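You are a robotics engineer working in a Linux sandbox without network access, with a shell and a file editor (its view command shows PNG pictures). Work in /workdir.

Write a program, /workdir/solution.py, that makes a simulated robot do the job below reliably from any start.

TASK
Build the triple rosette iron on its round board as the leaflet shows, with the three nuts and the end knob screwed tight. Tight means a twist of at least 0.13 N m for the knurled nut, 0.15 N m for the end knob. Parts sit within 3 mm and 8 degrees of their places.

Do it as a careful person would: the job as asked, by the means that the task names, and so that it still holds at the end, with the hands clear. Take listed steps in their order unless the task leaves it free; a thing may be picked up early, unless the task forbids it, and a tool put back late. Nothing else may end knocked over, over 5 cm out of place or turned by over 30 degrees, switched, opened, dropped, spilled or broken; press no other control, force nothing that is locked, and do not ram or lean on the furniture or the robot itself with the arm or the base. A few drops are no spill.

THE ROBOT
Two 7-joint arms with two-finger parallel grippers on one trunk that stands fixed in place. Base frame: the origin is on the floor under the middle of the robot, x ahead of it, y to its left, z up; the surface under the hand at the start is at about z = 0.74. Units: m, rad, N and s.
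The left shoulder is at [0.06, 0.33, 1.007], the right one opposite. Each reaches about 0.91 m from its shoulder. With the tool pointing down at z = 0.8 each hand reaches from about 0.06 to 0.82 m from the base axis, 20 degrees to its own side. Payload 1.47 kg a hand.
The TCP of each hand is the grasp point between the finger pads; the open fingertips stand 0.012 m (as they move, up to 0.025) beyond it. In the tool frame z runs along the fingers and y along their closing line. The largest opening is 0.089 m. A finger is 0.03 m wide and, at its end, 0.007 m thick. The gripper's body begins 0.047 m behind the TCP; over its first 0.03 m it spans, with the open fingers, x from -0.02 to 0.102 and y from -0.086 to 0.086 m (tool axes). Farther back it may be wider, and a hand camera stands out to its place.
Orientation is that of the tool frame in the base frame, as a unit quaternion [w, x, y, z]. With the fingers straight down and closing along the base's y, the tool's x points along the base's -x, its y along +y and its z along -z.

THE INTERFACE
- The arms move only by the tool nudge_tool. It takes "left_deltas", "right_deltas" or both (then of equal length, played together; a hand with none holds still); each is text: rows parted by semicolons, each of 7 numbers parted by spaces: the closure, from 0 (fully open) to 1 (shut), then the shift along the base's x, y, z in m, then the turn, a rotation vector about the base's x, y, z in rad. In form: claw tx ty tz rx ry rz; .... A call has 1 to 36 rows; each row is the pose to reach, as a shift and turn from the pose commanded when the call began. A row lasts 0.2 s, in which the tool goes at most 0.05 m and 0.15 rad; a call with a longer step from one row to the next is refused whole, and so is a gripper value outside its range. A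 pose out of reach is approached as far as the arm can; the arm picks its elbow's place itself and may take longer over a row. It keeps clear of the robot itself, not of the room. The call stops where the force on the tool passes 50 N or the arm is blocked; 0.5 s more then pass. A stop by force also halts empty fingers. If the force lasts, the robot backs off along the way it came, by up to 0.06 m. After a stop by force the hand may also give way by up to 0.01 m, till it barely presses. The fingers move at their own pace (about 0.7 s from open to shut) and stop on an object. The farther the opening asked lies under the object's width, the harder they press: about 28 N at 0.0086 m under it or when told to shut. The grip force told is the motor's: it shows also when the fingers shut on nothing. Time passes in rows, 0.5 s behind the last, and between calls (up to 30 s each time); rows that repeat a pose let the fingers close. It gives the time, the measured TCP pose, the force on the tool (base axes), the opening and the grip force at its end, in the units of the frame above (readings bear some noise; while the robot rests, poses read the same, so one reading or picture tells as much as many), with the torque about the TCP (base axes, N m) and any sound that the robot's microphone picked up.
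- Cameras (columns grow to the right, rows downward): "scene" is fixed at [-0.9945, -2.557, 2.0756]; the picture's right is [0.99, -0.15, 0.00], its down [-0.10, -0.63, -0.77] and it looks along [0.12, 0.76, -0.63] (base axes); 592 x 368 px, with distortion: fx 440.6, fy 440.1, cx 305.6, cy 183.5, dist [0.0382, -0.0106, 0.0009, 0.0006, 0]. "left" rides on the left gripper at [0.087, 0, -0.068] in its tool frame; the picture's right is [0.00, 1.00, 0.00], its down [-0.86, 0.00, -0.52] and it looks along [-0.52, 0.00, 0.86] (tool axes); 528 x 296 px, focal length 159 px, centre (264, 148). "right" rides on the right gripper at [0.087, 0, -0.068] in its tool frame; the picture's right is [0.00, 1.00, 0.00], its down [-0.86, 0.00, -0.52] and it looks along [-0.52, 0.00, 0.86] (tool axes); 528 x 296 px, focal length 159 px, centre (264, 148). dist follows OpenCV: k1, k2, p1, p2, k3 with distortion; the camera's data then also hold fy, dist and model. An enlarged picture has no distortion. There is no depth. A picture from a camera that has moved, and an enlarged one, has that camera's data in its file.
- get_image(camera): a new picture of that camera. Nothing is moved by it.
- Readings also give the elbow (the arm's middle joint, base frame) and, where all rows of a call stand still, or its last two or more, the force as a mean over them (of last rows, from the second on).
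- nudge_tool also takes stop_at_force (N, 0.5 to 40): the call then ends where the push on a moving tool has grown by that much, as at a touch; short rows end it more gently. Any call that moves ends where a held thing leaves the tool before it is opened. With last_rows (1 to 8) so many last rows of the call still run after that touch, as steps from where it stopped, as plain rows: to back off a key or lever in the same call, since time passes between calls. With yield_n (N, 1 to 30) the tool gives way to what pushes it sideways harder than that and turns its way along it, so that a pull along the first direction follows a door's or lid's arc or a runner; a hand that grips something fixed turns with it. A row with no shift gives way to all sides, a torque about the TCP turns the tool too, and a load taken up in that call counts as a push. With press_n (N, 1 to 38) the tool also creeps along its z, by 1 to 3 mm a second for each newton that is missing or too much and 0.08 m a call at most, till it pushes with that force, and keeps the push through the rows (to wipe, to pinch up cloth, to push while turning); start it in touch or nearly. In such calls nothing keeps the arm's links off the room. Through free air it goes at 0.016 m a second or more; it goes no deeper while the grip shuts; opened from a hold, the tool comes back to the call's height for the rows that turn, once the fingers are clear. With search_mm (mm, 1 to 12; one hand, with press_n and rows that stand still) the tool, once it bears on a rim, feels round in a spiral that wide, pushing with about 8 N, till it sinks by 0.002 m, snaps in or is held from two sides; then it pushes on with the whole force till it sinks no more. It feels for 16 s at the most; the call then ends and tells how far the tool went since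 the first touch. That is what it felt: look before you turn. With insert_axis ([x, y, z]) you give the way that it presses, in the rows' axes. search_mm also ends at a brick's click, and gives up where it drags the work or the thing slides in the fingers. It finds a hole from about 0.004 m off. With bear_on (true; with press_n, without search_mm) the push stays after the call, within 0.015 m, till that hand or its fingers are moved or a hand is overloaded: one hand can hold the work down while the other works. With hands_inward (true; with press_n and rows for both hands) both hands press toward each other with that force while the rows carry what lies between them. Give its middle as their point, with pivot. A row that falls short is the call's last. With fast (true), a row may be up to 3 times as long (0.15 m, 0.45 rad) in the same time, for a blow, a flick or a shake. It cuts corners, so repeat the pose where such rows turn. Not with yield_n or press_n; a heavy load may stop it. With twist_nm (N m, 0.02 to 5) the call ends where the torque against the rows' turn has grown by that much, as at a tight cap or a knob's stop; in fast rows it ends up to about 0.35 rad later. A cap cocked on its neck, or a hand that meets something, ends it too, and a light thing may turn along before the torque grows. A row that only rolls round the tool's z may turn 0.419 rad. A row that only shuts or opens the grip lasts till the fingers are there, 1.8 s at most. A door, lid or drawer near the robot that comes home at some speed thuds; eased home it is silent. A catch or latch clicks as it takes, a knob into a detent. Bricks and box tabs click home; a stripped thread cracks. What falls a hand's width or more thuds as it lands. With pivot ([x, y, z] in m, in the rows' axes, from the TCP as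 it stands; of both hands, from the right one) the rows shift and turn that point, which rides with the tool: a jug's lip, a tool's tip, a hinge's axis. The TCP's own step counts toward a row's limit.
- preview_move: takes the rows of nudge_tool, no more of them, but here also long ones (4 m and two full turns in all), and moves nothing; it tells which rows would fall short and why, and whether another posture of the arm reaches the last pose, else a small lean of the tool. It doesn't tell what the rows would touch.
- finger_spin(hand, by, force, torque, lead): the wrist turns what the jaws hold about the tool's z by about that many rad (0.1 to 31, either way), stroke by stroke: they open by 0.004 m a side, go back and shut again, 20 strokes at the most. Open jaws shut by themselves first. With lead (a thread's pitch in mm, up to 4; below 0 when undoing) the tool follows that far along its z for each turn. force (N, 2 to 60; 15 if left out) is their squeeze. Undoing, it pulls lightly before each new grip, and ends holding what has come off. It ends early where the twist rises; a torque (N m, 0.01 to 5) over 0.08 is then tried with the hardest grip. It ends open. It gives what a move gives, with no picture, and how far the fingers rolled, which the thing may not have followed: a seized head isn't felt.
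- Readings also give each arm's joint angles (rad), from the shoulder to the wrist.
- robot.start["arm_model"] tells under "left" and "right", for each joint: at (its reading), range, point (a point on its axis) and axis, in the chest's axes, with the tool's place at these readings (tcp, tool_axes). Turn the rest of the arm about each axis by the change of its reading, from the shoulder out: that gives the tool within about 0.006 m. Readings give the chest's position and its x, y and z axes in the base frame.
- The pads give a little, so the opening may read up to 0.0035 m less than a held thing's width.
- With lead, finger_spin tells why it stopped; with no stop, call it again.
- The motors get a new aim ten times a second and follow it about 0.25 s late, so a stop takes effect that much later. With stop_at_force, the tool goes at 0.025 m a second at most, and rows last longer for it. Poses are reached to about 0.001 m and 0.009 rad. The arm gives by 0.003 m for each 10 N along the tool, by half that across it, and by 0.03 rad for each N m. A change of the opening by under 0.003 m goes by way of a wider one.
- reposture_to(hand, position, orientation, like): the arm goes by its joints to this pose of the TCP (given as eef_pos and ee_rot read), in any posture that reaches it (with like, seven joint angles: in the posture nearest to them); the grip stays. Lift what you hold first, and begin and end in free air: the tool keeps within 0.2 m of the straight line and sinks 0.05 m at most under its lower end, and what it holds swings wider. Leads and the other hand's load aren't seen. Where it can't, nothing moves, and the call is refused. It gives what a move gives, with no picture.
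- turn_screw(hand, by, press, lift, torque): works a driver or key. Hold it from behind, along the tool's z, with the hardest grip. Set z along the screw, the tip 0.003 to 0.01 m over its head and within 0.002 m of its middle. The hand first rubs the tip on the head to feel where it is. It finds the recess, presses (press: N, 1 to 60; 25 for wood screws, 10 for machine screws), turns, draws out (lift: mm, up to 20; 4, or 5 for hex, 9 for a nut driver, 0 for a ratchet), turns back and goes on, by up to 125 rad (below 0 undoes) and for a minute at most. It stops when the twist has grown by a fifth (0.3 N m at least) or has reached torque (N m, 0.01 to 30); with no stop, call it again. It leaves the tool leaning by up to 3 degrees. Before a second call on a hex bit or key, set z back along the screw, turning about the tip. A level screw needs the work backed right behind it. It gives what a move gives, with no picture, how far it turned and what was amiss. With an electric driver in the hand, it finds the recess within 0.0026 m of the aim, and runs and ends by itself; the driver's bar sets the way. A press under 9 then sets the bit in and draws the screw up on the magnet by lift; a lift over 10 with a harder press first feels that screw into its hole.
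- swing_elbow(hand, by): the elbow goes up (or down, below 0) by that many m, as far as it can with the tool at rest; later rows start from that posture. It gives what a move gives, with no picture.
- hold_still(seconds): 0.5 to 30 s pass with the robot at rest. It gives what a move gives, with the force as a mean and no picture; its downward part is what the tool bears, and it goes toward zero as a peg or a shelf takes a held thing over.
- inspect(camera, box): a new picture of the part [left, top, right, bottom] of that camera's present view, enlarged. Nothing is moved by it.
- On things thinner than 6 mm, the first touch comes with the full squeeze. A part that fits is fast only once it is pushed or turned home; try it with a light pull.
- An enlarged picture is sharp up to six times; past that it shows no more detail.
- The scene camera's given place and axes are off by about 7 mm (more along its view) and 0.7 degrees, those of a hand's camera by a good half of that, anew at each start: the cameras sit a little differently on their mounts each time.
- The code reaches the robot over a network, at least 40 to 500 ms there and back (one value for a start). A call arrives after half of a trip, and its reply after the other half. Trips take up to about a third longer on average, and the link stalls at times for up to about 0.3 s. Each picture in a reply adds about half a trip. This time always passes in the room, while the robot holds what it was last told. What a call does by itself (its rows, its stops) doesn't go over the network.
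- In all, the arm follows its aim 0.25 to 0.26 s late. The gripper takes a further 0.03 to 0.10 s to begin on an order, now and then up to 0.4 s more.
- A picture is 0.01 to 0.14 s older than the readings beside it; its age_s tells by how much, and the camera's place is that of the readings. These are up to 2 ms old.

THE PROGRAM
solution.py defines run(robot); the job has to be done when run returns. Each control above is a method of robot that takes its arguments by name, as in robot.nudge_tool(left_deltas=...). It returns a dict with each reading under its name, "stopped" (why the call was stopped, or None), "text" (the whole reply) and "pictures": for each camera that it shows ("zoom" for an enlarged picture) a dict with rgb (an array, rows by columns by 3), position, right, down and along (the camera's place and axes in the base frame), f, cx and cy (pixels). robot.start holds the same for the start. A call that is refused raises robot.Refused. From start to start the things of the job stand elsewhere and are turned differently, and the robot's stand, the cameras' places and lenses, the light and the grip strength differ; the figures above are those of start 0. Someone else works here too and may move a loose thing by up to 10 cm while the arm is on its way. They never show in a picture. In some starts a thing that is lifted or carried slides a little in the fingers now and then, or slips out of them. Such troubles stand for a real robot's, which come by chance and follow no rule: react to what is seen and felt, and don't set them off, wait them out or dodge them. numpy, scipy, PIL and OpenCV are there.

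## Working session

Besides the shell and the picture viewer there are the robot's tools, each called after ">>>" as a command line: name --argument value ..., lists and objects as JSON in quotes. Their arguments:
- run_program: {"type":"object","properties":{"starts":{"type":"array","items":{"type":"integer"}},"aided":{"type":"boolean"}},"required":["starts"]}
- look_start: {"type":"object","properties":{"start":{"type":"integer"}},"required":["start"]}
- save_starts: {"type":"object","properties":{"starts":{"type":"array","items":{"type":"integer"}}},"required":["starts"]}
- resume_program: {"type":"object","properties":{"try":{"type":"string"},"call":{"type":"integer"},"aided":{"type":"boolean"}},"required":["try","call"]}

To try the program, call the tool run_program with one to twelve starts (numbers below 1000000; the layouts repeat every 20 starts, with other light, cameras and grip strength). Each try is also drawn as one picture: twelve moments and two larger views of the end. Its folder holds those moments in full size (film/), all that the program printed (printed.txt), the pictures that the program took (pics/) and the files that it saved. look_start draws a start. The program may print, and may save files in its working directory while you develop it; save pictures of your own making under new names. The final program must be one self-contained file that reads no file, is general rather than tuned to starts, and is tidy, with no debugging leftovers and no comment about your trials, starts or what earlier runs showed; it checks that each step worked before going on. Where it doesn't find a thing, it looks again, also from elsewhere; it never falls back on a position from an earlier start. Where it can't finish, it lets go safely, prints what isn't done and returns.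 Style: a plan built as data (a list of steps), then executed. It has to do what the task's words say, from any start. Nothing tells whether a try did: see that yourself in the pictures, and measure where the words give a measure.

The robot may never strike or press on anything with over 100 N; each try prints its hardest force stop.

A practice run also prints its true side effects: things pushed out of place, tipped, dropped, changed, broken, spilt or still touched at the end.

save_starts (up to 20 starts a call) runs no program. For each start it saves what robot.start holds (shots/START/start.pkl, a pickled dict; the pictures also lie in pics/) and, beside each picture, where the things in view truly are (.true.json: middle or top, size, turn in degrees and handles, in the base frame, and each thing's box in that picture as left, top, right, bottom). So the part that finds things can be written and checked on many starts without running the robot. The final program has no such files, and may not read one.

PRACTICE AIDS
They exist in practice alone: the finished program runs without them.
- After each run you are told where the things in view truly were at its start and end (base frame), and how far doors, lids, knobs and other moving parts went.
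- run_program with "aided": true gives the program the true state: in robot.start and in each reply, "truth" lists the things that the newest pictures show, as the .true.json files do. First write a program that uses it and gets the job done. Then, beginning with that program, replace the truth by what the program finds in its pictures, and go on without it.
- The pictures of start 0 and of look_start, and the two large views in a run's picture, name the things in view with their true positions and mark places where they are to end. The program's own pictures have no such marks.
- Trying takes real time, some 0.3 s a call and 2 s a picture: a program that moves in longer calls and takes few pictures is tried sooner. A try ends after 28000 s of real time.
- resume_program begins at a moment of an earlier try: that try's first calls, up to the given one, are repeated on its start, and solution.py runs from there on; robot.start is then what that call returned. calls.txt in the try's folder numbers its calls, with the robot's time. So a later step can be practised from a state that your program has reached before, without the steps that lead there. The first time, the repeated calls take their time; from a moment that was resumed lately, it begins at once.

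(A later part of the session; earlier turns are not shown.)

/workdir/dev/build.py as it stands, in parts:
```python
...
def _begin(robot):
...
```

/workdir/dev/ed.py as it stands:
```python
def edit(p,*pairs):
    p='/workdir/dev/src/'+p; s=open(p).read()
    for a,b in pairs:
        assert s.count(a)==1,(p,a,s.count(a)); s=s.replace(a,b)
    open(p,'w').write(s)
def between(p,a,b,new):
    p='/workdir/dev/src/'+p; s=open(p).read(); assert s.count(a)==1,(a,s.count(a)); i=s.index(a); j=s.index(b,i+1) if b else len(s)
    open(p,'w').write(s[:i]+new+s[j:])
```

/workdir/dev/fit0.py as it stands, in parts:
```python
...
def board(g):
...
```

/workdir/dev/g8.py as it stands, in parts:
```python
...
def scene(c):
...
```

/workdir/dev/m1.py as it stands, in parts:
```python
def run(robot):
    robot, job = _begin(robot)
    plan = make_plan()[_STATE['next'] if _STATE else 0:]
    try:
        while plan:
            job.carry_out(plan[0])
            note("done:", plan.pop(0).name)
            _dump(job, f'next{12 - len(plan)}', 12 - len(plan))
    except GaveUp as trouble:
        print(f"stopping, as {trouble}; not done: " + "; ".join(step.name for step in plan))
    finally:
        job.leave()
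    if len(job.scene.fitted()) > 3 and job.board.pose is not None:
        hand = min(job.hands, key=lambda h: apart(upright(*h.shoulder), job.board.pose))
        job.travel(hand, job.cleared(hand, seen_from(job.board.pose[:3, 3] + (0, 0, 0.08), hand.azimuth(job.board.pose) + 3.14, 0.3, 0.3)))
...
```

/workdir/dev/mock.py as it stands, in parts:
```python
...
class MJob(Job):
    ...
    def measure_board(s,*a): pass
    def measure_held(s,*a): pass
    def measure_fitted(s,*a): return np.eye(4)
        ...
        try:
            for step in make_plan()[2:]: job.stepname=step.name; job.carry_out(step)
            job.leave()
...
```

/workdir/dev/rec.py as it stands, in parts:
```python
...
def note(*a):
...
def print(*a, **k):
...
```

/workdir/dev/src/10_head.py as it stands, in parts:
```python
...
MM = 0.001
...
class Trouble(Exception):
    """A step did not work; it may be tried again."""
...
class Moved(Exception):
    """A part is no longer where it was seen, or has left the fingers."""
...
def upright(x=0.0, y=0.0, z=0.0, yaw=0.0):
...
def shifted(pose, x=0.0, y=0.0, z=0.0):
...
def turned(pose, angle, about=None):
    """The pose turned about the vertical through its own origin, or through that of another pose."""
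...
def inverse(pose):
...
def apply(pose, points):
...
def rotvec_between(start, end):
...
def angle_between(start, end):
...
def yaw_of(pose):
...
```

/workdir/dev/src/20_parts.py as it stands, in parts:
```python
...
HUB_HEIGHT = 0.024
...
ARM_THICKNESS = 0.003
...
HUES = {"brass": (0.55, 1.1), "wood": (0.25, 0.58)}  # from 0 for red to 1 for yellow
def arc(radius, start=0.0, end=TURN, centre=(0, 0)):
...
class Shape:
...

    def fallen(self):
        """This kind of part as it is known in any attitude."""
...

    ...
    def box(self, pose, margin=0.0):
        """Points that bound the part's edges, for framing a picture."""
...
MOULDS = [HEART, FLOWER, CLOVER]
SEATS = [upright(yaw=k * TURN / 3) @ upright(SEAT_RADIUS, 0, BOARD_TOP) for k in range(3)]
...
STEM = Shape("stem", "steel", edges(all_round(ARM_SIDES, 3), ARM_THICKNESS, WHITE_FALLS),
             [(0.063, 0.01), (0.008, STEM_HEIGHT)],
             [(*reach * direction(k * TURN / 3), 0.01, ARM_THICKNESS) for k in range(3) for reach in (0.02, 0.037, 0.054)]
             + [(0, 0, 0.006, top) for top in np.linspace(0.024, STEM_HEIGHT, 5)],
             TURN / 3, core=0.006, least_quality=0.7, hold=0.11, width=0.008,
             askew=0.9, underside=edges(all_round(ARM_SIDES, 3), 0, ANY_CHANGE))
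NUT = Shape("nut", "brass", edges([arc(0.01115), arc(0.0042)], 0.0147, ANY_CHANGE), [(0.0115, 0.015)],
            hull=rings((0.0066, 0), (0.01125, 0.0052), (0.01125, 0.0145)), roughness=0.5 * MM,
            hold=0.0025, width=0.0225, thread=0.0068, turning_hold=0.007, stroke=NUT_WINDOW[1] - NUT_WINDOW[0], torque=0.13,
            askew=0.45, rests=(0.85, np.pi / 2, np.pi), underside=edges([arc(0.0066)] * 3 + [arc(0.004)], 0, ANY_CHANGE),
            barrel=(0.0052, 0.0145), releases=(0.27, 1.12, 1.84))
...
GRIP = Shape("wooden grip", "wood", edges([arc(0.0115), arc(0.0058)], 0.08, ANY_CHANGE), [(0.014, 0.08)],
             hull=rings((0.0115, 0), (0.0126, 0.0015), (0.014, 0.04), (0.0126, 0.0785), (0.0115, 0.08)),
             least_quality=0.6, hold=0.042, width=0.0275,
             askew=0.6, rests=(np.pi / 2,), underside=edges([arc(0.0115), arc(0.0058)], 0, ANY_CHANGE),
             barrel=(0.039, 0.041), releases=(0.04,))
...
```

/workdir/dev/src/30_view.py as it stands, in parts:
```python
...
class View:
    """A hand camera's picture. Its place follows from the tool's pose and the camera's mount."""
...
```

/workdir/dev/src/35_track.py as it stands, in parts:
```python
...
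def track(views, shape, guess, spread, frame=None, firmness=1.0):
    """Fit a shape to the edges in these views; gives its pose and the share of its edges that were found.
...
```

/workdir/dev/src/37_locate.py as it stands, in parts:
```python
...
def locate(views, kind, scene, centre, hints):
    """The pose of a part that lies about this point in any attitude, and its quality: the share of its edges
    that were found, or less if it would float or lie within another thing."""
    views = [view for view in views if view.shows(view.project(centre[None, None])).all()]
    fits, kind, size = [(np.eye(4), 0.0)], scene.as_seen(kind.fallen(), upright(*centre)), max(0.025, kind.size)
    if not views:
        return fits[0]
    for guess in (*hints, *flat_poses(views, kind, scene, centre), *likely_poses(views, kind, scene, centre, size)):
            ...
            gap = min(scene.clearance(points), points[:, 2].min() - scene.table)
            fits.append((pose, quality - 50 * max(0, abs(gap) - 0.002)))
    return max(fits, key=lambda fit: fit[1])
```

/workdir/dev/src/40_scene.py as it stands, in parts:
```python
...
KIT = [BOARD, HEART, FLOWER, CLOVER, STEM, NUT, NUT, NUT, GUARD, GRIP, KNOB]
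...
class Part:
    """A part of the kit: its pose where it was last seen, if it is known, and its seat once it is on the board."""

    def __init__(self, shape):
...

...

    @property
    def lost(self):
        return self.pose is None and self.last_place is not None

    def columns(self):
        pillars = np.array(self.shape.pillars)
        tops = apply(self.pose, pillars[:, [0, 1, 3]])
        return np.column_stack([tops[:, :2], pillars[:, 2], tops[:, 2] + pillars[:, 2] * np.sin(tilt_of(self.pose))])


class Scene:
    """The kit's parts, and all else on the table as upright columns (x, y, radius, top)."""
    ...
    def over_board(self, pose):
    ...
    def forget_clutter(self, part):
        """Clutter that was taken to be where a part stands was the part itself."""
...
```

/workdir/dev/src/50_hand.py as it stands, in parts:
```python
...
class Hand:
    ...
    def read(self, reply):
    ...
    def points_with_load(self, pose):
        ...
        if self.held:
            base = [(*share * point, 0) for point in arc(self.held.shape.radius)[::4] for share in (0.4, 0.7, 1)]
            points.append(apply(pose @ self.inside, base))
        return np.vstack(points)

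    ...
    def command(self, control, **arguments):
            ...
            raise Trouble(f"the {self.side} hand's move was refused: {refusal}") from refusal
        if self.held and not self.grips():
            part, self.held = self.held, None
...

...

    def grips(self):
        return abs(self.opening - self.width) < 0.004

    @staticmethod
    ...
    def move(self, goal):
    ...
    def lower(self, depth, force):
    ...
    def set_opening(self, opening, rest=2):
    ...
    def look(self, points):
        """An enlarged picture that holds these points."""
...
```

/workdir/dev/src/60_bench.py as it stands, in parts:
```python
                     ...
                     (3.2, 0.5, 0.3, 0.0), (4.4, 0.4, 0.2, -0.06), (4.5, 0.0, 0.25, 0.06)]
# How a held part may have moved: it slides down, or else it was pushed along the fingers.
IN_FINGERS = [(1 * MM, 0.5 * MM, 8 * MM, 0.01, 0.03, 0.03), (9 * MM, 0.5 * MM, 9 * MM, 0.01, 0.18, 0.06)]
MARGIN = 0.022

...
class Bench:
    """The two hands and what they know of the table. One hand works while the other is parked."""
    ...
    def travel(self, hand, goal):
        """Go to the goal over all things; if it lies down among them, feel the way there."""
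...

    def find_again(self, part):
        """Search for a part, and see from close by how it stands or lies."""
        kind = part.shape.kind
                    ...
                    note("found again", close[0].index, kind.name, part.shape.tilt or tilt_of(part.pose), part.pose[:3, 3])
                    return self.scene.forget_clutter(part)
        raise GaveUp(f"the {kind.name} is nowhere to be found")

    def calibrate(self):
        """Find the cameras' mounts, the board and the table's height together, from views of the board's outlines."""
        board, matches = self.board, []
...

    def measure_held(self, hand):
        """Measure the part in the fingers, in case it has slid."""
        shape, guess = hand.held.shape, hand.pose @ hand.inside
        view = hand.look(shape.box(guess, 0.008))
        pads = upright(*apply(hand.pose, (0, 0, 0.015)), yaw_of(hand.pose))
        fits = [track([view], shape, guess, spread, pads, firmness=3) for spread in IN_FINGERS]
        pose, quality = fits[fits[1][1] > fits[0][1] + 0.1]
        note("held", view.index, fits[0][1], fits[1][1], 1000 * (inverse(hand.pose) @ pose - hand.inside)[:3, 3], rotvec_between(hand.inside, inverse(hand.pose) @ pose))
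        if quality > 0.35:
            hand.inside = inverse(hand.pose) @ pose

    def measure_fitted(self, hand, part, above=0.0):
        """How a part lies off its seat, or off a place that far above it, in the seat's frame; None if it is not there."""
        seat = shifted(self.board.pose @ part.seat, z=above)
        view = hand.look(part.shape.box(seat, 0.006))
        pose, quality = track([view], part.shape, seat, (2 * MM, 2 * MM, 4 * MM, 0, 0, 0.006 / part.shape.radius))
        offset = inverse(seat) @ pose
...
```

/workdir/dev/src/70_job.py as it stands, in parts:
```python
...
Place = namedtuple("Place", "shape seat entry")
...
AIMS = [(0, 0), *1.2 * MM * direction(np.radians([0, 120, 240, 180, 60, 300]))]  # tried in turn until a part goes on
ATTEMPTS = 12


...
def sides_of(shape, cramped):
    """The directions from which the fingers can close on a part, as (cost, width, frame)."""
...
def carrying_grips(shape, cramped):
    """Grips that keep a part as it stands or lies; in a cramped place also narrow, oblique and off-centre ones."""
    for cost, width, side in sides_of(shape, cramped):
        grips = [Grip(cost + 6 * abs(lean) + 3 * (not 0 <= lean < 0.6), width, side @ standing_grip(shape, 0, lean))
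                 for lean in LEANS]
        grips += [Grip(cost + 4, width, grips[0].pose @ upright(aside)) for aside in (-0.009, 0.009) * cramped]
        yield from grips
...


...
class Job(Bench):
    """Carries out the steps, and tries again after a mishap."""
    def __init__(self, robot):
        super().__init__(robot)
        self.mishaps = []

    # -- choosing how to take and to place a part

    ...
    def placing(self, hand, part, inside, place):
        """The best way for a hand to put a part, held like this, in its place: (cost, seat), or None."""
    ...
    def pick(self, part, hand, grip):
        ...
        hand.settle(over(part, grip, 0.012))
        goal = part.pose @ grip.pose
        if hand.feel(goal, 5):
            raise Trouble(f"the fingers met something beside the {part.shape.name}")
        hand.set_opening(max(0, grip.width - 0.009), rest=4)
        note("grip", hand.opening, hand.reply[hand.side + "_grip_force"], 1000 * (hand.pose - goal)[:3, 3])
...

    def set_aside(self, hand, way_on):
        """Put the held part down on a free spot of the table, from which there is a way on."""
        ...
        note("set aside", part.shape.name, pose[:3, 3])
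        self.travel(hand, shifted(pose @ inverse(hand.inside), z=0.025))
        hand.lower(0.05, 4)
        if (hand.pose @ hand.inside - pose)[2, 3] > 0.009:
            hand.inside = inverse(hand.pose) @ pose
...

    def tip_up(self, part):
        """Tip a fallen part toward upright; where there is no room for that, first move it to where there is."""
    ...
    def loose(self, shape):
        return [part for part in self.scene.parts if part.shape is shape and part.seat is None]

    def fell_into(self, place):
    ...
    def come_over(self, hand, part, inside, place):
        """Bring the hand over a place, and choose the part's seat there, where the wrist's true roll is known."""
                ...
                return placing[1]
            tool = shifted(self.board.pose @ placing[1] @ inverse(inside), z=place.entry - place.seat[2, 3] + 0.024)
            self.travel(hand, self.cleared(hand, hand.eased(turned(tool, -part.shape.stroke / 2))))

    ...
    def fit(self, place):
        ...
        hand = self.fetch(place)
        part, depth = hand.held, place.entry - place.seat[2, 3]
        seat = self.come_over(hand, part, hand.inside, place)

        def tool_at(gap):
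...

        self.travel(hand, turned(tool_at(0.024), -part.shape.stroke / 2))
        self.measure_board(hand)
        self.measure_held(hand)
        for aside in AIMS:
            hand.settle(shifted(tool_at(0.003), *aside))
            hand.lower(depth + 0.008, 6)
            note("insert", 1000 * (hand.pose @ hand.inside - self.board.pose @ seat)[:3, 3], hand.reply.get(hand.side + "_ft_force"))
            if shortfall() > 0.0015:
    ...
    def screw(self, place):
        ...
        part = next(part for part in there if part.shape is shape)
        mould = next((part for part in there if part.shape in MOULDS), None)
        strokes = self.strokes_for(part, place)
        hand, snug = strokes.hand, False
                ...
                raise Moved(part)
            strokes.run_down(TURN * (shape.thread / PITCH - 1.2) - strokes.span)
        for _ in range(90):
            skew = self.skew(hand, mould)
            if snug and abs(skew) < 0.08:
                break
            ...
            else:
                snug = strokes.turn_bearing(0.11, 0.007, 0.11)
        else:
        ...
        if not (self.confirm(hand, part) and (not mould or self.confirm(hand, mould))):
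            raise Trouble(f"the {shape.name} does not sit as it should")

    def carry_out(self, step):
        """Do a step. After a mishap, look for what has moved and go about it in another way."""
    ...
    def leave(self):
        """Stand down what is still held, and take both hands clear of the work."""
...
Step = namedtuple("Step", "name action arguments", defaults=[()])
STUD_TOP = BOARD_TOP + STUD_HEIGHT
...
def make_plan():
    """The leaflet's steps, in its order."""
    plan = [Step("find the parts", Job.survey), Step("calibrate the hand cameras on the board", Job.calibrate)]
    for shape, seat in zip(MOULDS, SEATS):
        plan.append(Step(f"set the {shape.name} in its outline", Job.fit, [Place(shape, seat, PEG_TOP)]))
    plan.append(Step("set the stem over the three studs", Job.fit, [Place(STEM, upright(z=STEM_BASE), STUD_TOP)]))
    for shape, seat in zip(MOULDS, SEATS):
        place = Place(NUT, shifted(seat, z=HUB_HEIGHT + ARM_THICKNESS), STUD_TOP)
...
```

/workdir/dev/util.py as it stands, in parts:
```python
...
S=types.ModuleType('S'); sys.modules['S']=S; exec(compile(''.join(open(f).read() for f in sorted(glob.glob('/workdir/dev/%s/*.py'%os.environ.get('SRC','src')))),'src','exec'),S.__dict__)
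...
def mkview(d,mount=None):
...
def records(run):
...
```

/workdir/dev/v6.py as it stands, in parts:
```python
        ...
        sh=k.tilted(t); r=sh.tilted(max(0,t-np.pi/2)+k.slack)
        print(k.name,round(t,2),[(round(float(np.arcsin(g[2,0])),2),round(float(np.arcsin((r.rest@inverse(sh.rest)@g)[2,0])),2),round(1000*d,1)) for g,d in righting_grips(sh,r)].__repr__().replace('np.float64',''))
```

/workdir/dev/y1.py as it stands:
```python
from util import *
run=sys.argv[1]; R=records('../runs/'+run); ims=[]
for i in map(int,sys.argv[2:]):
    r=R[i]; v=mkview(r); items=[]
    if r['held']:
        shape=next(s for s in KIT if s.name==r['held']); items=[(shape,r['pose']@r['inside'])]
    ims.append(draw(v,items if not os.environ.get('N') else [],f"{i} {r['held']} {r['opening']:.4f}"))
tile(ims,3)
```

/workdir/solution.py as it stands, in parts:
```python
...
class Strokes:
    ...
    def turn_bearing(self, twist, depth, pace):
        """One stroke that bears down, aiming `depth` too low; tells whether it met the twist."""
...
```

```bash
cd /workdir/dev; cp -r src src_bak11; python - <<'E'
from ed import *
edit('20_parts.py',('''    def fallen(self):''','''    @property
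    def slack(self):
        """How far it can slide down before it leaves the fingers."""
        return self.height - self.hold

    @property
    def headroom(self):
        """How far above its goal it is brought before it is lowered."""
        return max(0.024, self.slack + 0.005)

    def fallen(self):'''))
edit('37_locate.py',
('''    that were found, or less if it would float or lie within another thing."""''',
 '''    that were found, or less if it would float, lie within another thing, or among the many edges on the board."""'''),
('''quality - 50 * max(0, abs(gap) - 0.002)))''','''quality - 50 * max(0, abs(gap) - 0.002) - doubt))'''),
('''    if not views:
''','''    doubt = 0.15 * (kind.material in HUES and scene.over_board(upright(*centre)))
    if not views:
'''))
edit('50_hand.py',
('''            base = [(*share * point, 0) for point in arc(self.held.shape.radius)[::4] for share in (0.4, 0.7, 1)]
''','''            shape = self.held.shape
            lowest = min(0, 0.018 - shape.slack)
            base = [(*share * point, lowest) for point in arc(shape.radius)[::4] for share in (0.4, 0.7, 1)]
'''),
('''        if self.held and not self.grips():''','''        if self.held and not self.grips(0.004 if self.reply["stopped"] else 0.0065):'''),
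('''    def grips(self):
        return abs(self.opening - self.width) < 0.004
''','''    def grips(self, play=0.004):
        return abs(self.opening - self.width) < min(play, 0.7 * self.width)
'''))
edit('60_bench.py',
('''# How a held part may have moved: it slides down, or else it was pushed along the fingers.
IN_FINGERS = [(1 * MM, 0.5 * MM, 8 * MM, 0.01, 0.03, 0.03), (9 * MM, 0.5 * MM, 9 * MM, 0.01, 0.18, 0.06)]
''','''# How a held part may have moved: it has slid down, or else it was pushed along the fingers.
SLID, PUSHED = (1 * MM, 0.5 * MM, 8 * MM, 0.01, 0.03, 0.03), (9 * MM, 0.5 * MM, 9 * MM, 0.01, 0.18, 0.06)
'''),
('''    def find_again(self, part):
        """Search for a part, and see from close by how it stands or lies."""''',
'''    def find_again(self, part, patience=2):
        """Search for a part, and see from close by how it stands or lies; begin anew if it is moved meanwhile."""'''),
('''                    return self.scene.forget_clutter(part)
''','''                    return self.scene.forget_clutter(part)
                if share > 1.15 and patience:
                    part.last_place = centre
                    return self.find_again(part, patience - 1)
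'''))
between('60_bench.py','    def measure_held(self, hand):','    def measure_fitted','''    def measure_held(self, hand):
        """Measure the part in the fingers, in case it has moved there; tells whether it was made out."""
        shape, guess = hand.held.shape, hand.pose @ hand.inside
        view = hand.look(shape.box(guess, 0.008))
        pads = upright(*apply(hand.pose, (0, 0, 0.015)), yaw_of(hand.pose))
        best = least = 0.55
        cases = [(SLID, slide, 0.05 * (slide > 0)) for slide in np.arange(0, shape.slack, 0.011)] + [(PUSHED, 0, 0.1)]
        for spread, slide, doubt in cases:
            with contextlib.suppress(Trouble):
                pose, quality = track([view], shape, shifted(guess, z=-slide), spread, pads, firmness=3)
                if quality - doubt > best:
                    best, hand.inside = quality - doubt, inverse(hand.pose) @ pose
        note("held", view.index, best, best, 1000 * (hand.pose @ hand.inside - guess)[:3, 3], rotvec_between(guess, hand.pose @ hand.inside))
        return best > least

''')
edit('70_job.py',
('''        self.mishaps = []

    # -- choosing''','''        self.mishaps, self.tight = [], set()

    # -- choosing'''),
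('''        goal = part.pose @ grip.pose
''','''        goal = part.pose @ grip.pose
        if self.scene.over_board(goal):
            self.tight.clear()
'''),
('''        self.travel(hand, shifted(pose @ inverse(hand.inside), z=0.025))
        hand.lower(0.05, 4)
''','''        self.travel(hand, shifted(pose @ inverse(hand.inside), z=part.shape.headroom))
        hand.lower(2 * part.shape.headroom, 4)
'''),
('''    def tip_up(self, part):''','''    def check_hold(self, hand):
        """Measure the held part; one that has turned too far for that is put down, to be taken anew."""
        part = hand.held
        if not self.measure_held(hand):
            self.set_aside(hand, self.taking)
            raise Moved(part)

    def tip_up(self, part):'''),
('''            tool = shifted(self.board.pose @ placing[1] @ inverse(inside), z=place.entry - place.seat[2, 3] + 0.024)
''','''            height = place.entry - place.seat[2, 3] + part.shape.headroom
            tool = shifted(self.board.pose @ placing[1] @ inverse(inside), z=height)
'''),
('''turned(tool_at(0.024), -part''','''turned(tool_at(part.shape.headroom), -part'''),
('''        self.measure_held(hand)
        for aside''','''        self.check_hold(hand)
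        for aside'''),
('''        for aside in AIMS:
''','''        for aside in AIMS:
            if angle_between(planned, hand.inside) > 0.08 and not self.placing(hand, part, hand.inside, place):
                raise Trouble(f"the {part.shape.name} has turned in the fingers")
'''),
('''        part, depth = hand.held, place.entry - place.seat[2, 3]
        seat = self.come_over(hand, part, hand.inside, place)
''','''        part, planned, depth = hand.held, hand.inside, place.entry - place.seat[2, 3]
        seat = self.come_over(hand, part, planned, place)
'''),
('''                self.measure_held(hand)
            if (short''','''                self.check_hold(hand)
            if (short'''),
('''        mould = next((part for part in there if part.shape in MOULDS), None)
''','''        if part in self.tight:
            return
        mould = next((part for part in there if part.shape in MOULDS), None)
'''),
('''- 1.2) - strokes.span)
''','''- 1.2) - strokes.span)
        else:
            snug = strokes.turn_bearing(*SNUG)
'''),
('snug = strokes.turn_bearing(0.11, 0.007, 0.11)','snug = strokes.turn_bearing(*SNUG)'),
('ATTEMPTS = 12\n','SNUG = 0.11, 0.007, 0.11  # the twist, depth and pace of a stroke that feels for the thread\'s end\nATTEMPTS = 12\n'),
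('''does not sit as it should")
''','''does not sit as it should")
        self.tight.add(part)
'''),
('''    for shape, seat in zip(MOULDS, SEATS):
        place = Place(NUT, shifted(seat, z=HUB_HEIGHT + ARM_THICKNESS), STUD_TOP)
        plan.append(Step(f"screw a nut tight on the {shape.name}'s stud", Job.screw, [place]))
''','''    for name in ("screw a nut tight on the {}'s stud", "tighten the {}'s nut again if it was disturbed"):
        for shape, seat in zip(MOULDS, SEATS):
            place = Place(NUT, shifted(seat, z=HUB_HEIGHT + ARM_THICKNESS), STUD_TOP)
            plan.append(Step(name.format(shape.name), Job.screw, [place]))
'''))
E
sed -i 's/12 - len(plan)/15 - len(plan)/g' m1.py; sed -i 's/def measure_held(s,\*a): pass/def measure_held(s,*a): return True/' mock.py
cat > y4.py <<'E'
"""measure_held on recorded views with pretended slides"""
from util import *
import re
LOG=[]; S.note=lambda *a: LOG.append(a); View.index=0
for run in sys.argv[1:]:
    R=records('../runs/'+run); ids=[int(m) for m in re.findall(r'\] held (\d+)',open(f'../runs/{run}/log.txt').read())]; seen=set()
    for i in ids:
        r=R[i]; shape=next(s for s in KIT if s.name==r['held']); v=mkview(r); out=[]
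        bad=run.endswith('413') and 157<=i<=171
        if shape in seen and not bad: continue
        seen.add(shape) if not bad else 0
        for slide in [0] if bad else np.linspace(0,shape.slack-0.002,5 if shape.slack>0.02 else 2):
            hand=types.SimpleNamespace(held=Part(shape),pose=r['pose'],inside=inverse(r['pose'])@shifted(r['pose']@r['inside'],z=slide),look=lambda p:v)
            ok=Bench.measure_held(None,hand); e=1000*(r['pose']@(hand.inside-r['inside']))[:3,3]
            out.append(f'{1000*slide:.0f}: {LOG[-1][2]:.2f} '+(str(e.round(1)) if ok else 'no'))
        print(run[-3:],i,shape.name[:5],' | '.join(out),flush=True)
E
(python y4.py 037_start413 > a0.txt 2>&1 & python y4.py 037_start417 037_start421 > a1.txt 2>&1; wait); cat a0.txt a1.txt
```

```text
413 30 heart 0: 0.82 [ 0.1 -0.  -0. ] | 10: 0.82 [ 0.1 -0.   0.1]
413 36 flowe 0: 0.97 [-0.  -0.   0.1] | 10: 0.97 [ 0.  -0.1  0.2]
413 42 clove 0: 0.91 [0.  0.1 0.2] | 10: 0.93 [0.1 0.1 0.3]
413 55 stem 0: 0.95 [ 0.1 -0.1 -0.2] | 8: 0.95 [ 0.2 -0.   0.1] | 16: 0.95 [0.3 0.  0.4] | 24: 0.96 [0.4 0.1 0.7] | 32: 0.91 [0.4 0.1 0.6]
413 61 nut 0: 0.96 [ 0.   0.  -2.6] | 10: 0.91 [ 0.   0.  -2.6]
413 151 heat  0: 0.90 [0.  0.4 0.7] | 7: 0.89 [0.  0.4 0.8]
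413 157 woode 0: 0.55 no
413 158 woode 0: 0.55 no
413 159 woode 0: 0.55 no
413 160 woode 0: 0.55 no
413 161 woode 0: 0.55 no
413 162 woode 0: 0.55 no
413 163 woode 0: 0.55 no
413 164 woode 0: 0.55 no
413 166 woode 0: 0.55 no
413 167 woode 0: 0.55 no
413 168 woode 0: 0.55 no
413 169 woode 0: 0.55 no
413 170 woode 0: 0.55 no
413 171 woode 0: 0.55 no
413 211 woode 0: 0.94 [-0.4 -0.6 -0.2] | 9: 0.95 [-0.4 -0.5 -0.2] | 18: 0.90 [-0.4 -0.6 -0.2] | 27: 0.91 [-0.4 -0.6 -0.2] | 36: 0.91 [-0.4 -0.6 -0.2]
413 217 end k 0: 0.94 [-0.1 -0.1 -0.1] | 16: 0.94 [0.  0.  0.3]
417 37 heart 0: 0.74 [ 0.2 -0.1  0.3] | 10: 0.77 [ 0.2 -0.1  0.4]
417 52 flowe 0: 0.79 [ 0.1 -0.2  0.4] | 10: 0.80 [ 0.1 -0.2  0.5]
417 58 clove 0: 0.84 [ 0.2 -0.1  0.3] | 10: 0.86 [ 0.2 -0.1  0.4]
417 64 stem 0: 0.94 [ 0.1 -0.1  0.1] | 8: 0.95 [ 0.2 -0.1  0.4] | 16: 0.95 [ 0.4 -0.   0.8] | 24: 0.90 [ 0.3 -0.1  0.6] | 32: 0.90 [ 0.3 -0.1  0.5]
417 70 nut 0: 0.98 [-0.  0.  0.] | 10: 0.93 [-0.  0.  0.]
417 132 heat  0: 0.92 [ 0.1  0.1 -0.4] | 7: 0.87 [ 0.1  0.1 -0.1]
417 138 woode 0: 0.96 [-0.1  0.   0.2] | 9: 0.96 [-0.1  0.   0.3] | 18: 0.91 [-0.1  0.   0.3] | 27: 0.91 [-0.1  0.   0.3] | 36: 0.92 [-0.1  0.   0.2]
417 156 end k 0: 0.98 [-0.  0. -0.] | 16: 0.93 [ 0.  -0.   0.1]
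421 30 heart 0: 0.96 [ 0.1 -0.   0.2] | 10: 0.96 [0.  0.  0.3]
421 36 flowe 0: 0.92 [0.1 0.  0.2] | 10: 0.97 [0.2 0.1 0.3]
421 42 clove 0: 1.00 [ 0.1 -0.1  0.5] | 10: 1.00 [ 0.1 -0.1  0.7]
421 57 stem 0: 0.83 [0.2 0.2 0.2] | 8: 0.84 [0.2 0.3 0.5] | 16: 0.83 [0.3 0.4 0.7] | 24: 0.79 [0.3 0.3 0.6] | 32: 0.79 [0.2 0.3 0.5]
421 63 nut 0: 1.00 [-0. -0. -0.] | 10: 1.00 [ 0. -0.  0.]
421 172 heat  0: 0.94 [0.2 0.1 1. ] | 7: 0.91 [0.2 0.3 1.4]
421 179 woode 0: 0.99 [-0.4 -0.1  0.1] | 9: 0.94 [-0.4 -0.1  0.1] | 18: 0.94 [-0.4 -0.1  0.1] | 27: 0.94 [-0.4 -0.1  0.1] | 36: 0.94 [-0.4 -0.1  0.1]
421 185 end k 0: 0.96 [-0. -0.  0.] | 16: 0.96 [0.2 0.1 0.3]
```

```bash
cd /workdir/dev; awk -F'[][ ]' '$2>=360 && $2<=410' ../runs/035_start330/log.txt | cut -c1-190; echo; awk -F'[][ ]' '$2>=500 && $2<=600' ../runs/035_start328/log.txt | cut -c1-190 | head -40
```

```text
[360 797s] DROP nut [-0.0393  0.0634  0.1406]
[362 801s] LOST nut [ 0.5609 -0.0005  0.8819] 0.0134 None
[362 801s] TROUBLE screw a nut tight on the flower mould's stud: the nut is not where it was
[372 826s] trace [0.5449 0.0115 0.7883] 0.3278
[372 826s] locate 101 nut 0.5212 0.15 [0.5466 0.013  0.7783] [0.5449 0.0115 0.7883]
[380 854s] locate 104 nut 0.6608 0.21 [0.5463 0.0134 0.7788] [0.5456 0.0131 0.7849]
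[380 854s] found again 104 nut 0.209 [0.5463 0.0134 0.7788]
[380 854s] CHECK nut 12 [(0, [0.544, 0.013, 0.785])] r 0.0749 z 0.0385
[380 854s] grasp nut left 2.3562 -0.0 0.0225
[383 875s] measure 107 nut 0.9321 [0.5873 0.1389 0.7403] -0.0 0.9124
[385 878s] measure 108 nut 0.9769 [0.587  0.1388 0.7403] -0.0 0.296
[392 891s] grip 0.0227 22.0 [ 0.6012  0.0078 -1.0476]
[393 891s] measure 109 nut 0.9716 [0.5869 0.1397 0.7403] -0.0 0.8735
[393 891s] TROUBLE screw a nut tight on the flower mould's stud: there is no free spot for the nut
[393 891s] TROUBLE screw a nut tight on the flower mould's stud: there is no free spot for the nut
[393 891s] TROUBLE screw a nut tight on the flower mould's stud: there is no free spot for the nut
[393 891s] TROUBLE screw a nut tight on the flower mould's stud: there is no free spot for the nut
[393 891s] TROUBLE screw a nut tight on the flower mould's stud: there is no free spot for the nut
[393 891s] TROUBLE screw a nut tight on the flower mould's stud: there is no free spot for the nut
[393 891s] TROUBLE screw a nut tight on the flower mould's stud: there is no free spot for the nut
[393 891s] TROUBLE screw a nut tight on the flower mould's stud: there is no free spot for the nut
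[393 891s] TROUBLE screw a nut tight on the flower mould's stud: there is no free spot for the nut
[393 891s] TROUBLE screw a nut tight on the flower mould's stud: there is no free spot for the nut
[393 891s] TROUBLE screw a nut tight on the flower mould's stud: there is no free spot for the nut
[393 891s] GAVEUP it went wrong too often
[393 891s] set aside nut [0.54   0.12   0.7403]
[395 926s] stopped stopped in row 9 (left hand): the force on the tool changed by as much as was asked; the commanded pose now lies on the row's line, as far along as th
[397 933s] CASE nut
[397 933s] grasp nut right -2.2917 -0.0 0.0225
[400 942s] measure 110 nut 0.9375 [0.5396 0.1187 0.7403] -0.4591 1.3896
[402 944s] measure 111 nut 0.9375 [0.5395 0.1188 0.7403] -0.4591 0.1651
[405 951s] grip 0.0232 23.4 [0.192  0.2437 0.0524]
[406 951s] measure 112 nut 0.9767 [0.5394 0.1186 0.7403] -0.4591 0.137
[407 954s] DROP nut [-0.0195  0.0244  0.211 ]
[409 958s] LOST nut [ 0.5878 -0.0658  0.9521] 0.0136 None
[409 958s] TROUBLE screw a nut tight on the clover mould's stud: the nut is not where it was

[500 1169s] DROP wooden grip [-0.     0.     0.213]
[502 1174s] LOST wooden grip [ 0.5567 -0.0558  0.9521] 0.0183 None
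[502 1174s] TROUBLE slide the wooden grip down the rod: the wooden grip is not where it was
[511 1191s] trace [ 0.5487 -0.1398  0.7839] 0.2921
[511 1191s] locate 163 wooden grip 0.841 1.59 [ 0.5713 -0.1148  0.7749] [ 0.5487 -0.1398  0.7839]
[517 1212s] locate 166 wooden grip 0.769 1.63 [ 0.5202 -0.1758  0.7755] [ 0.5457 -0.1456  0.7742]
[517 1212s] found again 166 wooden grip 1.5708 [ 0.5463 -0.1456  0.7594]
[517 1212s] CHECK wooden grip 90 [(88, [0.546, -0.146, 0.774])] r 0.092 z 0.0196
[517 1212s] grasp wooden grip right -2.2831 -0.0 0.0279
[520 1226s] measure 169 wooden grip 0.7211 [ 0.5464 -0.1453  0.7594] 0.8669 0.3577
[522 1229s] measure 170 wooden grip 0.5275 [ 0.5463 -0.1455  0.7594] 0.87 0.274
[528 1241s] stopped stopped in row 8 (right hand): the force on the tool changed by as much as was asked; the commanded pose now lies on the row's line, as far along as t
[528 1241s] TROUBLE slide the wooden grip down the rod: the fingers met something beside the wooden grip
[528 1241s] grasp wooden grip left 0.87 -0.0 0.0279
[532 1256s] measure 171 wooden grip 0.6234 [ 0.547  -0.1456  0.7594] 0.8465 0.6863
[534 1259s] measure 172 wooden grip 0.5174 [ 0.5468 -0.1457  0.7594] 0.8422 0.192
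[539 1269s] stopped stopped in row 9 (left hand): the force on the tool changed by as much as was asked; the commanded pose now lies on the row's line, as far along as th
[539 1269s] TROUBLE slide the wooden grip down the rod: the fingers met something beside the wooden grip
[539 1269s] grasp wooden grip left -2.2994 -0.0 0.0279
[543 1279s] measure 173 wooden grip 0.5286 [ 0.5462 -0.1451  0.7594] 0.8693 0.9281
[545 1283s] measure 174 wooden grip 0.4483 [ 0.5458 -0.1469  0.7594] 0.858 1.8551
[545 1283s] TROUBLE slide the wooden grip down the rod: the wooden grip is not where it was
[555 1311s] trace [ 0.5502 -0.1411  0.7839] 0.3043
[555 1311s] locate 175 wooden grip 0.8475 1.6 [ 0.5202 -0.1761  0.772 ] [ 0.5502 -0.1411  0.7839]
[561 1331s] locate 178 wooden grip 0.7572 1.62 [ 0.5202 -0.176   0.7752] [ 0.5461 -0.1456  0.7707]
[561 1331s] found again 178 wooden grip 1.5708 [ 0.5462 -0.1458  0.7594]
[561 1331s] CHECK wooden grip 90 [(88, [0.546, -0.146, 0.774])] r 0.0922 z 0.0195
[561 1331s] grasp wooden grip right -2.2819 -0.0 0.0279
[564 1344s] measure 181 wooden grip 0.6843 [ 0.5465 -0.1455  0.7594] 0.8697 0.3591
[566 1347s] measure 182 wooden grip 0.5616 [ 0.5464 -0.1452  0.7594] 0.8692 0.3091
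[572 1359s] stopped stopped in row 8 (right hand): the force on the tool changed by as much as was asked; the commanded pose now lies on the row's line, as far along as t
[572 1359s] TROUBLE slide the wooden grip down the rod: the fingers met something beside the wooden grip
[572 1359s] grasp wooden grip right 0.8692 -0.0 0.0279
[576 1369s] measure 183 wooden grip 0.6447 [ 0.547  -0.1455  0.7594] 0.8455 0.6636
[578 1372s] measure 184 wooden grip 0.5525 [ 0.5471 -0.1459  0.7594] 0.8444 0.334
[584 1384s] stopped stopped in row 8 (right hand): the force on the tool changed by as much as was asked; the commanded pose now lies on the row's line, as far along as t
[584 1384s] TROUBLE slide the wooden grip down the rod: the fingers met something beside the wooden grip
[584 1384s] grasp wooden grip left 0.8444 -0.0 0.0279
[589 1402s] measure 185 wooden grip 0.5729 [ 0.547  -0.1455  0.7594] 0.8428 0.3254
[591 1405s] measure 186 wooden grip 0.5331 [ 0.5467 -0.1458  0.7594] 0.8483 0.4142
```

```bash
cd /workdir/dev; for n in 528 539 572 584; do grep -A4 "^#$n " ../runs/035_start328/texts.txt | grep -oE "(left|right)_eef_pos[^]]*\]|(left|right)_width[^,;]*" | tr '\n' ' '; echo; done; grep -A22 "^#528 " ../runs/035_start328/texts.txt | cut -c1-200; ls ../runs/035_start328/*.pkl; N=1 python y1.py 035_start328 166 167 168 169 170 172
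```

```text
left_eef_pos: [0.279, 0.4812, 1.097] 
left_eef_pos: [0.5462, -0.1464, 0.8025] 
left_eef_pos: [0.2783, 0.4805, 1.0993] 
left_eef_pos: [0.2783, 0.4805, 1.0993] 
#528 nudge_tool {'right_deltas': '..000 0.00082; 0.58485 0.00060 0.00068 -0.03749 -0.00000 0.00000 0.00082', 'stop_at_force': 5} 
 t: 1240.9
left_eef_pos: [0.279, 0.4812, 1.097]
left_ee_rot: [0.001, -0.707, 0.707, -0.001]
left_ft_force: [1.1, 0.0, -0.2]
left_torque: [0.0, -0.02, -0.03]
left_width: 0.0321
left_grip_force: 0.0
left_joint angles: [-0.077, -0.771, -0.323, 2.267, -0.222, 1.616, -1.894]
left_elbow: [-0.1085, 0.3329, 1.2507]
right_eef_pos: [0.5458, -0.1451, 0.8024]
right_ee_rot: [-0.001, 0.907, 0.421, 0.0]
right_ft_force: [-0.1, -0.4, 0.2]
right_torque: [0.01, 0.0, -0.01]
right_width: 0.0376
right_grip_force: 0.3
right_joint angles: [-2.173, -0.487, 2.499, 2.016, 0.419, 0.77, -0.796]
right_elbow: [0.1847, -0.2035, 1.2472]
right joints allow a turn about the tool's z of: [4.189, -2.443]
chest position: [-0.0001, 0.0001, 1.0069]
chest axes: [[1.0, 0.0, 0.0], [0.0, 1.0, 0.0], [0.0, 0.0, 1.0]]
stopped in row 8 (right hand): the force on the tool changed by as much as was asked; the commanded pose now lies on the row's line, as far along as the tool got
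#529 nudge_tool {'right_deltas': '..4 0.70165; 0.58485 -0.26580 -0.33490 0.29760 -0.00144 -0.00144 0.70165'} 
../runs/035_start328/start_small.pkl
../runs/035_start328/state_0123_next3.pkl
../runs/035_start328/state_0172_next4.pkl
../runs/035_start328/state_0194_next5.pkl
../runs/035_start328/state_0274_next6.pkl
../runs/035_start328/state_0324_next7.pkl
../runs/035_start328/state_0385_next8.pkl
../runs/035_start328/state_0437_next9.pkl
../runs/035_start328/state_0485_next10.pkl
../runs/035_start328/state_0689_next11.pkl
../runs/035_start328/state_0711_next12.pkl
../runs/035_start328/views.pkl
../runs/035_start328/views1.pkl
../runs/035_start328/views2.pkl
../runs/035_start328/views3.pkl
```

View /workdir/dev/t.png

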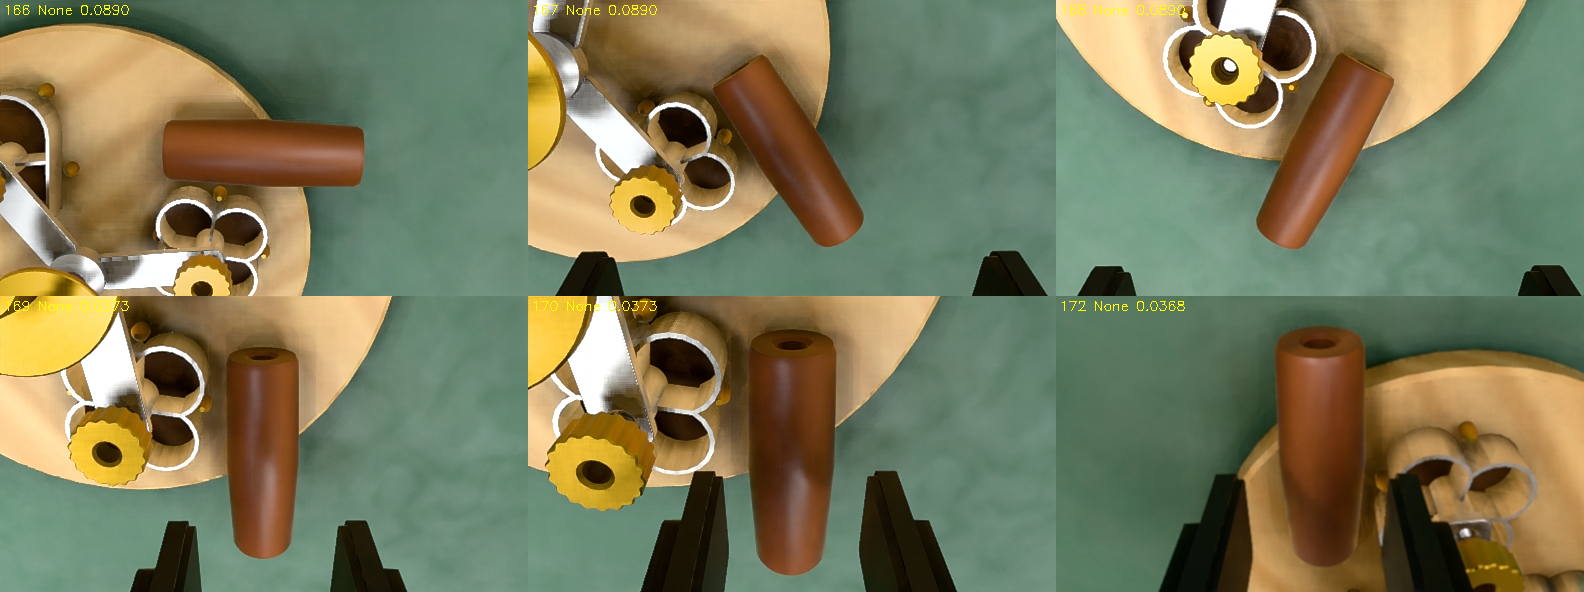

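```bash
cd /workdir/dev; python - <<'E'
from ed import *
edit('70_job.py',
('''    for cost, width, side in sides_of(shape, cramped):
''','''    asides = (-0.009, 0.009, -0.027, 0.027) if shape.tilt and shape.kind is GRIP else (-0.009, 0.009)
    for cost, width, side in sides_of(shape, cramped):
'''),
('for aside in (-0.009, 0.009) * cramped]','for aside in asides * cramped]'),
('''        return [part for part in self.scene.parts if part.shape is shape and part.seat is None]
''','''        """The parts of this shape that are not yet fitted; one that has fallen on the board goes first."""
        parts = [part for part in self.scene.parts if part.shape is shape and part.seat is None]
        return [part for part in parts if self.scene.over_board(part.pose)] or parts
'''))
E
cat m8.py; cat > m9.py <<'E'

_rng = None
_done = set()
_pick, _held = Job.pick, Job.measure_held
def _pick_slid(self, part, hand, grip):
    _pick(self, part, hand, grip)
    if part.shape in (GRIP, STEM) and part not in _done and _rng.random() < 0.6:
        _done.add(part); slide = _rng.uniform(0.012, 0.03 if part.shape is GRIP else 0.022)
        note("INJECT slide", part.shape.name, slide)
        hand.held = None; hand.set_opening(grip.width + 0.008); hand.move(shifted(hand.pose, z=slide))
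        hand.set_opening(max(0, grip.width - 0.009), rest=4); hand.held = part
        if _rng.random() < 0.5: _done.add('blind')
def _held_blind(self, hand):
    if 'blind' in _done:
        _done.remove('blind'); note("INJECT blind"); return False
    return _held(self, hand)
Job.pick, Job.measure_held = _pick_slid, _held_blind
def run(robot):
    global _rng
    _rng = np.random.default_rng(int(np.asarray(robot.start['pictures']['left']['rgb']).sum()))
    robot, job = _begin(robot)
    plan = make_plan()
    try:
        while plan:
            if len(plan) == 6 and _rng.random() < 0.6:
                note("INJECT disturbed"); job.tight.clear()
            job.carry_out(plan[0])
            note("done:", plan.pop(0).name)
    except GaveUp as trouble:
        print(f"stopping, as {trouble}; not done: " + "; ".join(step.name for step in plan))
    finally:
        job.leave()
E
sed -i 's/job.stepname=step.name; job.carry_out(step)/job.stepname=step.name; job.tight.clear(); job.carry_out(step)/' mock.py
(python mock.py 0 0 0 1 2 3 4 5 6 7 8 9 > a0.txt 2>&1 & python mock.py 0 1 10 11 12 13 14 15 16 17 18 19 > a1.txt 2>&1; wait); cat a0.txt a1.txt | sed 's/np.float64//g'
```

```text
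_TN = {'nut': 'knurl', 'end knob': 'end k', 'stem': 'three'}
_find = Bench.find_again
def _found(self, part):
    _find(self, part)
    kind = part.shape.kind; name = _TN.get(kind.name, kind.name[:5])
    ts = [(t['tilt'], t['centre']) for t in _CALLS[2] or [] if t['name'][:5] == name and np.hypot(*(t['centre'][:2] - part.pose[:2, 3])) < 0.06]
    note('CHECK', kind.name, round(np.degrees(part.shape.tilt or tilt_of(part.pose))), ts, 'r', apart(part.pose, self.board.pose), 'z', part.pose[2, 3] - self.scene.table)
Bench.find_again = _found
_PENDING = []
_come_over = Job.come_over
def _slipping(job, hand, part, inside, place):
    if _PENDING and hand.held:
        rng = _PENDING.pop()
        seat = job.placing(hand, part, hand.inside, place)[1]
        tool = shifted(job.board.pose @ seat @ inverse(hand.inside), z=place.entry - place.seat[2, 3] + 0.024)
        goal = job.cleared(hand, hand.eased(turned(tool, -part.shape.stroke / 2)))
        path = job.route(hand, goal)
        limit = 0.125 if rng.random() < 0.6 else 9
        cut = int(rng.choice([i for i, p in enumerate(path) if i > 0 and apart(p @ hand.inside, job.board.pose) < limit]))
        path = path + [path[-1]] * 3
        if cut > 4: hand.follow(path[:cut - 3], rest=0); path = path[cut - 3:]; cut = 3
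        aim = hand.pose; opened = 1 - (hand.width + 0.008) / FULL_OPENING
        note('DROP', part.shape.name, (inverse(job.board.pose) @ path[cut] @ hand.inside)[:3, 3])
        hand.held = None
        hand.send([(p[:3, 3] - aim[:3, 3], rotvec_between(aim, p), opened if i >= cut else hand.closure) for i, p in enumerate(path[:cut + 3])])
        hand.held = part
        hand.send([(np.zeros(3), np.zeros(3))] * 4)
        note('NOT DROPPED')
    return _come_over(job, hand, part, inside, place)
Job.come_over = _slipping
def _set_on(job, place):
    job.fit(place)
    for hand in job.hands:
        if hand.held: hand.release(); hand.move(shifted(hand.pose, z=0.02))
def _topple(job, part, rng):
    for _ in range(2):
        grips = [g for g in carrying_grips(part.shape, False) if abs(g.pose[2, 0] + 0.3) < 0.05]
        way = job.best_way(part, [g._replace(sweep=[make_pose((0, 0, 0.075)) @ g.pose @ make_pose(rotvec=(0, a, 0)) for a in (0.8, 1.6)]) for g in grips])
        if not way: return note('NOWAY')
        _, hand, grip = way
        origin = part.pose.copy(); job.pick(part, hand, grip._replace(sweep=()))
        corners = [hand.pose, shifted(hand.pose, z=0.075)] + [origin @ p for p in grip.sweep]
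        hand.go([p for a, b in zip(corners, corners[1:]) for p in hand.line(a, b)])
        note('DROP'); hand.release(); part.lose(); job.find_again(part)
        if part.shape.tilt: return
def run(robot):
    robot, job = _begin(robot)
    plan = make_plan()
    for step in plan[:2]: job.carry_out(step)
    rng = np.random.default_rng(int(abs(job.board.pose[0, 3]) * 1e7))
    for k, step in enumerate(plan[2:]):
        note('CASE', step.arguments[0].shape.name)
        _PENDING[:] = [rng] if rng.random() < (0.2 if k < 3 else 0.15 if k == 3 else 0.7 if k < 7 else 0.9) else []
        try:
            if k in (0, 1, 2, 7) and False:
                _PENDING.clear(); part = job.loose(step.arguments[0].shape)[0]
                try: _topple(job, part, rng)
                except Moved as e: note('TROUBLE x: topple', e); e.part.lose()
                except Trouble as e:
                    note('TROUBLE x: topple', e)
                    for hand in job.hands:
                        if hand.held: hand.release(); part.lose()
            job.carry_out(step._replace(action=_set_on)); note('SET'); _dump(job, f'next{k + 3}', k + 3)
        except GaveUp as e:
            note('GAVEUP', e); job.leave()
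            if k < 4: break
            bad = [p for p in job.scene.parts if p.lost or p.shape.tilt] or job.loose(step.arguments[0].shape)[:1]
            for part in bad:
                if part.pose is not None: job.scene.clutter = np.vstack([job.scene.clutter, part.columns()])
                part.shape = replace(part.shape.kind); part.pose = part.last_place = None
            if k in (7, 8): break
    job.leave()
0 ok heal flol clol ster nutl nutr nutl hear.55 wool endr | roll 2.70 reach 0.028 bend 0.32 ((0.0115), (0.022), "tighten the clover mould's nut", array([ 0.554, -0.031,  0.86 ])) cpu 25 
1 ok hear.3 flor clol.3 ster.3 nutl nutr nutr hear.55 woor endr | roll 2.57 reach 0.010 bend 0.42 ((0.0115), (0.022), "tighten the clover mould's nut", array([ 0.669, -0.165,  0.86 ])) cpu 22 
2 ok heal flol clol ster nutr nutl nutr hear.55 woor endr | roll 2.25 reach 0.049 bend 0.31 ((0.0115), (0.022), "tighten the clover mould's nut", array([ 0.518, -0.068,  0.86 ])) cpu 29 
3 ok heal flol clol.3 ster nutl nutr nutl heal.55 woor endr.3 > endl | roll 2.27 reach 0.018 bend 0.39 ((0.0115), (0.022), "tighten the clover mould's nut", array([0.619, 0.029, 0.86 ])) cpu 53 
4 ok heal flol clol ster nutr nutl nutr hear.55 wool endr | roll 2.45 reach 0.011 bend 0.31 ((0.0115), (0.022), "tighten the clover mould's nut", array([0.512, 0.061, 0.86 ])) cpu 17 
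5 ok hear flol clor ster nutr nutl nutr hear.55 woor endr | roll 2.21 reach 0.009 bend 0.40 ((0.0115), (0.022), "tighten the clover mould's nut", array([ 0.563, -0.154,  0.86 ])) cpu 22 
6 ok heal flol clol ster nutl nutl nutr hear.55 wool endr | roll 2.59 reach 0.019 bend 0.38 ((0.0115), (0.022), "tighten the clover mould's nut", array([ 0.578, -0.01 ,  0.86 ])) cpu 19 
7 ok heal flol clol ster nutl nutr nutl hear0.5 woor endl.3 > endl | roll 2.08 reach 0.070 bend 0.35 ((0.0115), (0.022), "tighten the clover mould's nut", array([ 0.496, -0.037,  0.86 ])) cpu 50 
8 ok hear flol clol.3 ster nutr nutl nutr heal.55 woor endr | roll 2.18 reach 0.012 bend 0.34 ((0.0115), (0.022), "tighten the clover mould's nut", array([ 0.578, -0.152,  0.86 ])) cpu 22 
9 ok heal flol.3 clol ster nutr nutl nutr hear.55 woor endr | roll 2.26 reach 0.010 bend 0.32 ((0.0115), (0.022), "tighten the clover mould's nut", array([ 0.554, -0.016,  0.86 ])) cpu 21 
10 ok heal flol clol.55 ster nutr nutl nutr hear.55 woor endr | roll 2.21 reach 0.009 bend 0.31 ((0.0115), (0.022), "tighten the clover mould's nut", array([ 0.593, -0.089,  0.86 ])) cpu 29 
11 ok heal flol clol ster nutl nutr nutr hear.55 woor endr0.5 > endr | roll 2.08 reach 0.085 bend 0.38 ((0.0115), (0.022), "tighten the clover mould's nut", array([ 0.478, -0.073,  0.861])) cpu 46 
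12 ok heal flol clol ster nutr nutl nutr hear.55 woor endl.3 > endr | roll 2.09 reach 0.019 bend 0.32 ((0.0115), (0.022), "tighten the clover mould's nut", array([0.484, 0.022, 0.86 ])) cpu 48 
13 ok heal flol clor ster nutl nutl nutr hear.55 woor endr | roll 2.14 reach 0.053 bend 0.32 ((0.0115), (0.022), "tighten the clover mould's nut", array([ 0.498, -0.118,  0.86 ])) cpu 29 
14 ok heal flol clol ster nutl nutl nutr hear.55 woor endl.3 > endl | roll 2.13 reach 0.062 bend 0.33 ((0.0115), (0.022), "tighten the clover mould's nut", array([ 0.51 , -0.078,  0.86 ])) cpu 55 
15 ok heal flol clol ster nutl nutl nutr hear.55 woor endl.3 > endl | roll 2.15 reach 0.038 bend 0.32 ((0.0115), (0.022), "tighten the clover mould's nut", array([ 0.454, -0.14 ,  0.86 ])) cpu 54 
16 ok heal flol clol ster nutl nutl nutl.3 > nutr heal.55 woor endr | roll 2.13 reach 0.022 bend 0.30 ((0.0115), (0.022), "tighten the clover mould's nut", array([ 0.472, -0.176,  0.86 ])) cpu 25 
17 ok heal flol clol ster nutl nutl nutl hear.55 woor endr | roll 2.18 reach 0.020 bend 0.31 ((0.0115), (0.022), "tighten the clover mould's nut", array([ 0.527, -0.125,  0.86 ])) cpu 16 
18 ok heal flol clor ster nutr nutl nutr hear.55 woor endr | roll 2.20 reach 0.009 bend 0.35 ((0.0115), (0.022), "tighten the clover mould's nut", array([ 0.568, -0.024,  0.86 ])) cpu 18 
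19 ok heal flor.3 clol.3 ster nutr nutr nutl hear.55 woor endr | roll 2.24 reach 0.015 bend 0.36 ((0.0115), (0.022), "tighten the clover mould's nut", array([ 0.574, -0.012,  0.86 ])) cpu 16 
```

```bash
cd /workdir/dev; python build.py m9.py
```

```text
(no output)
```

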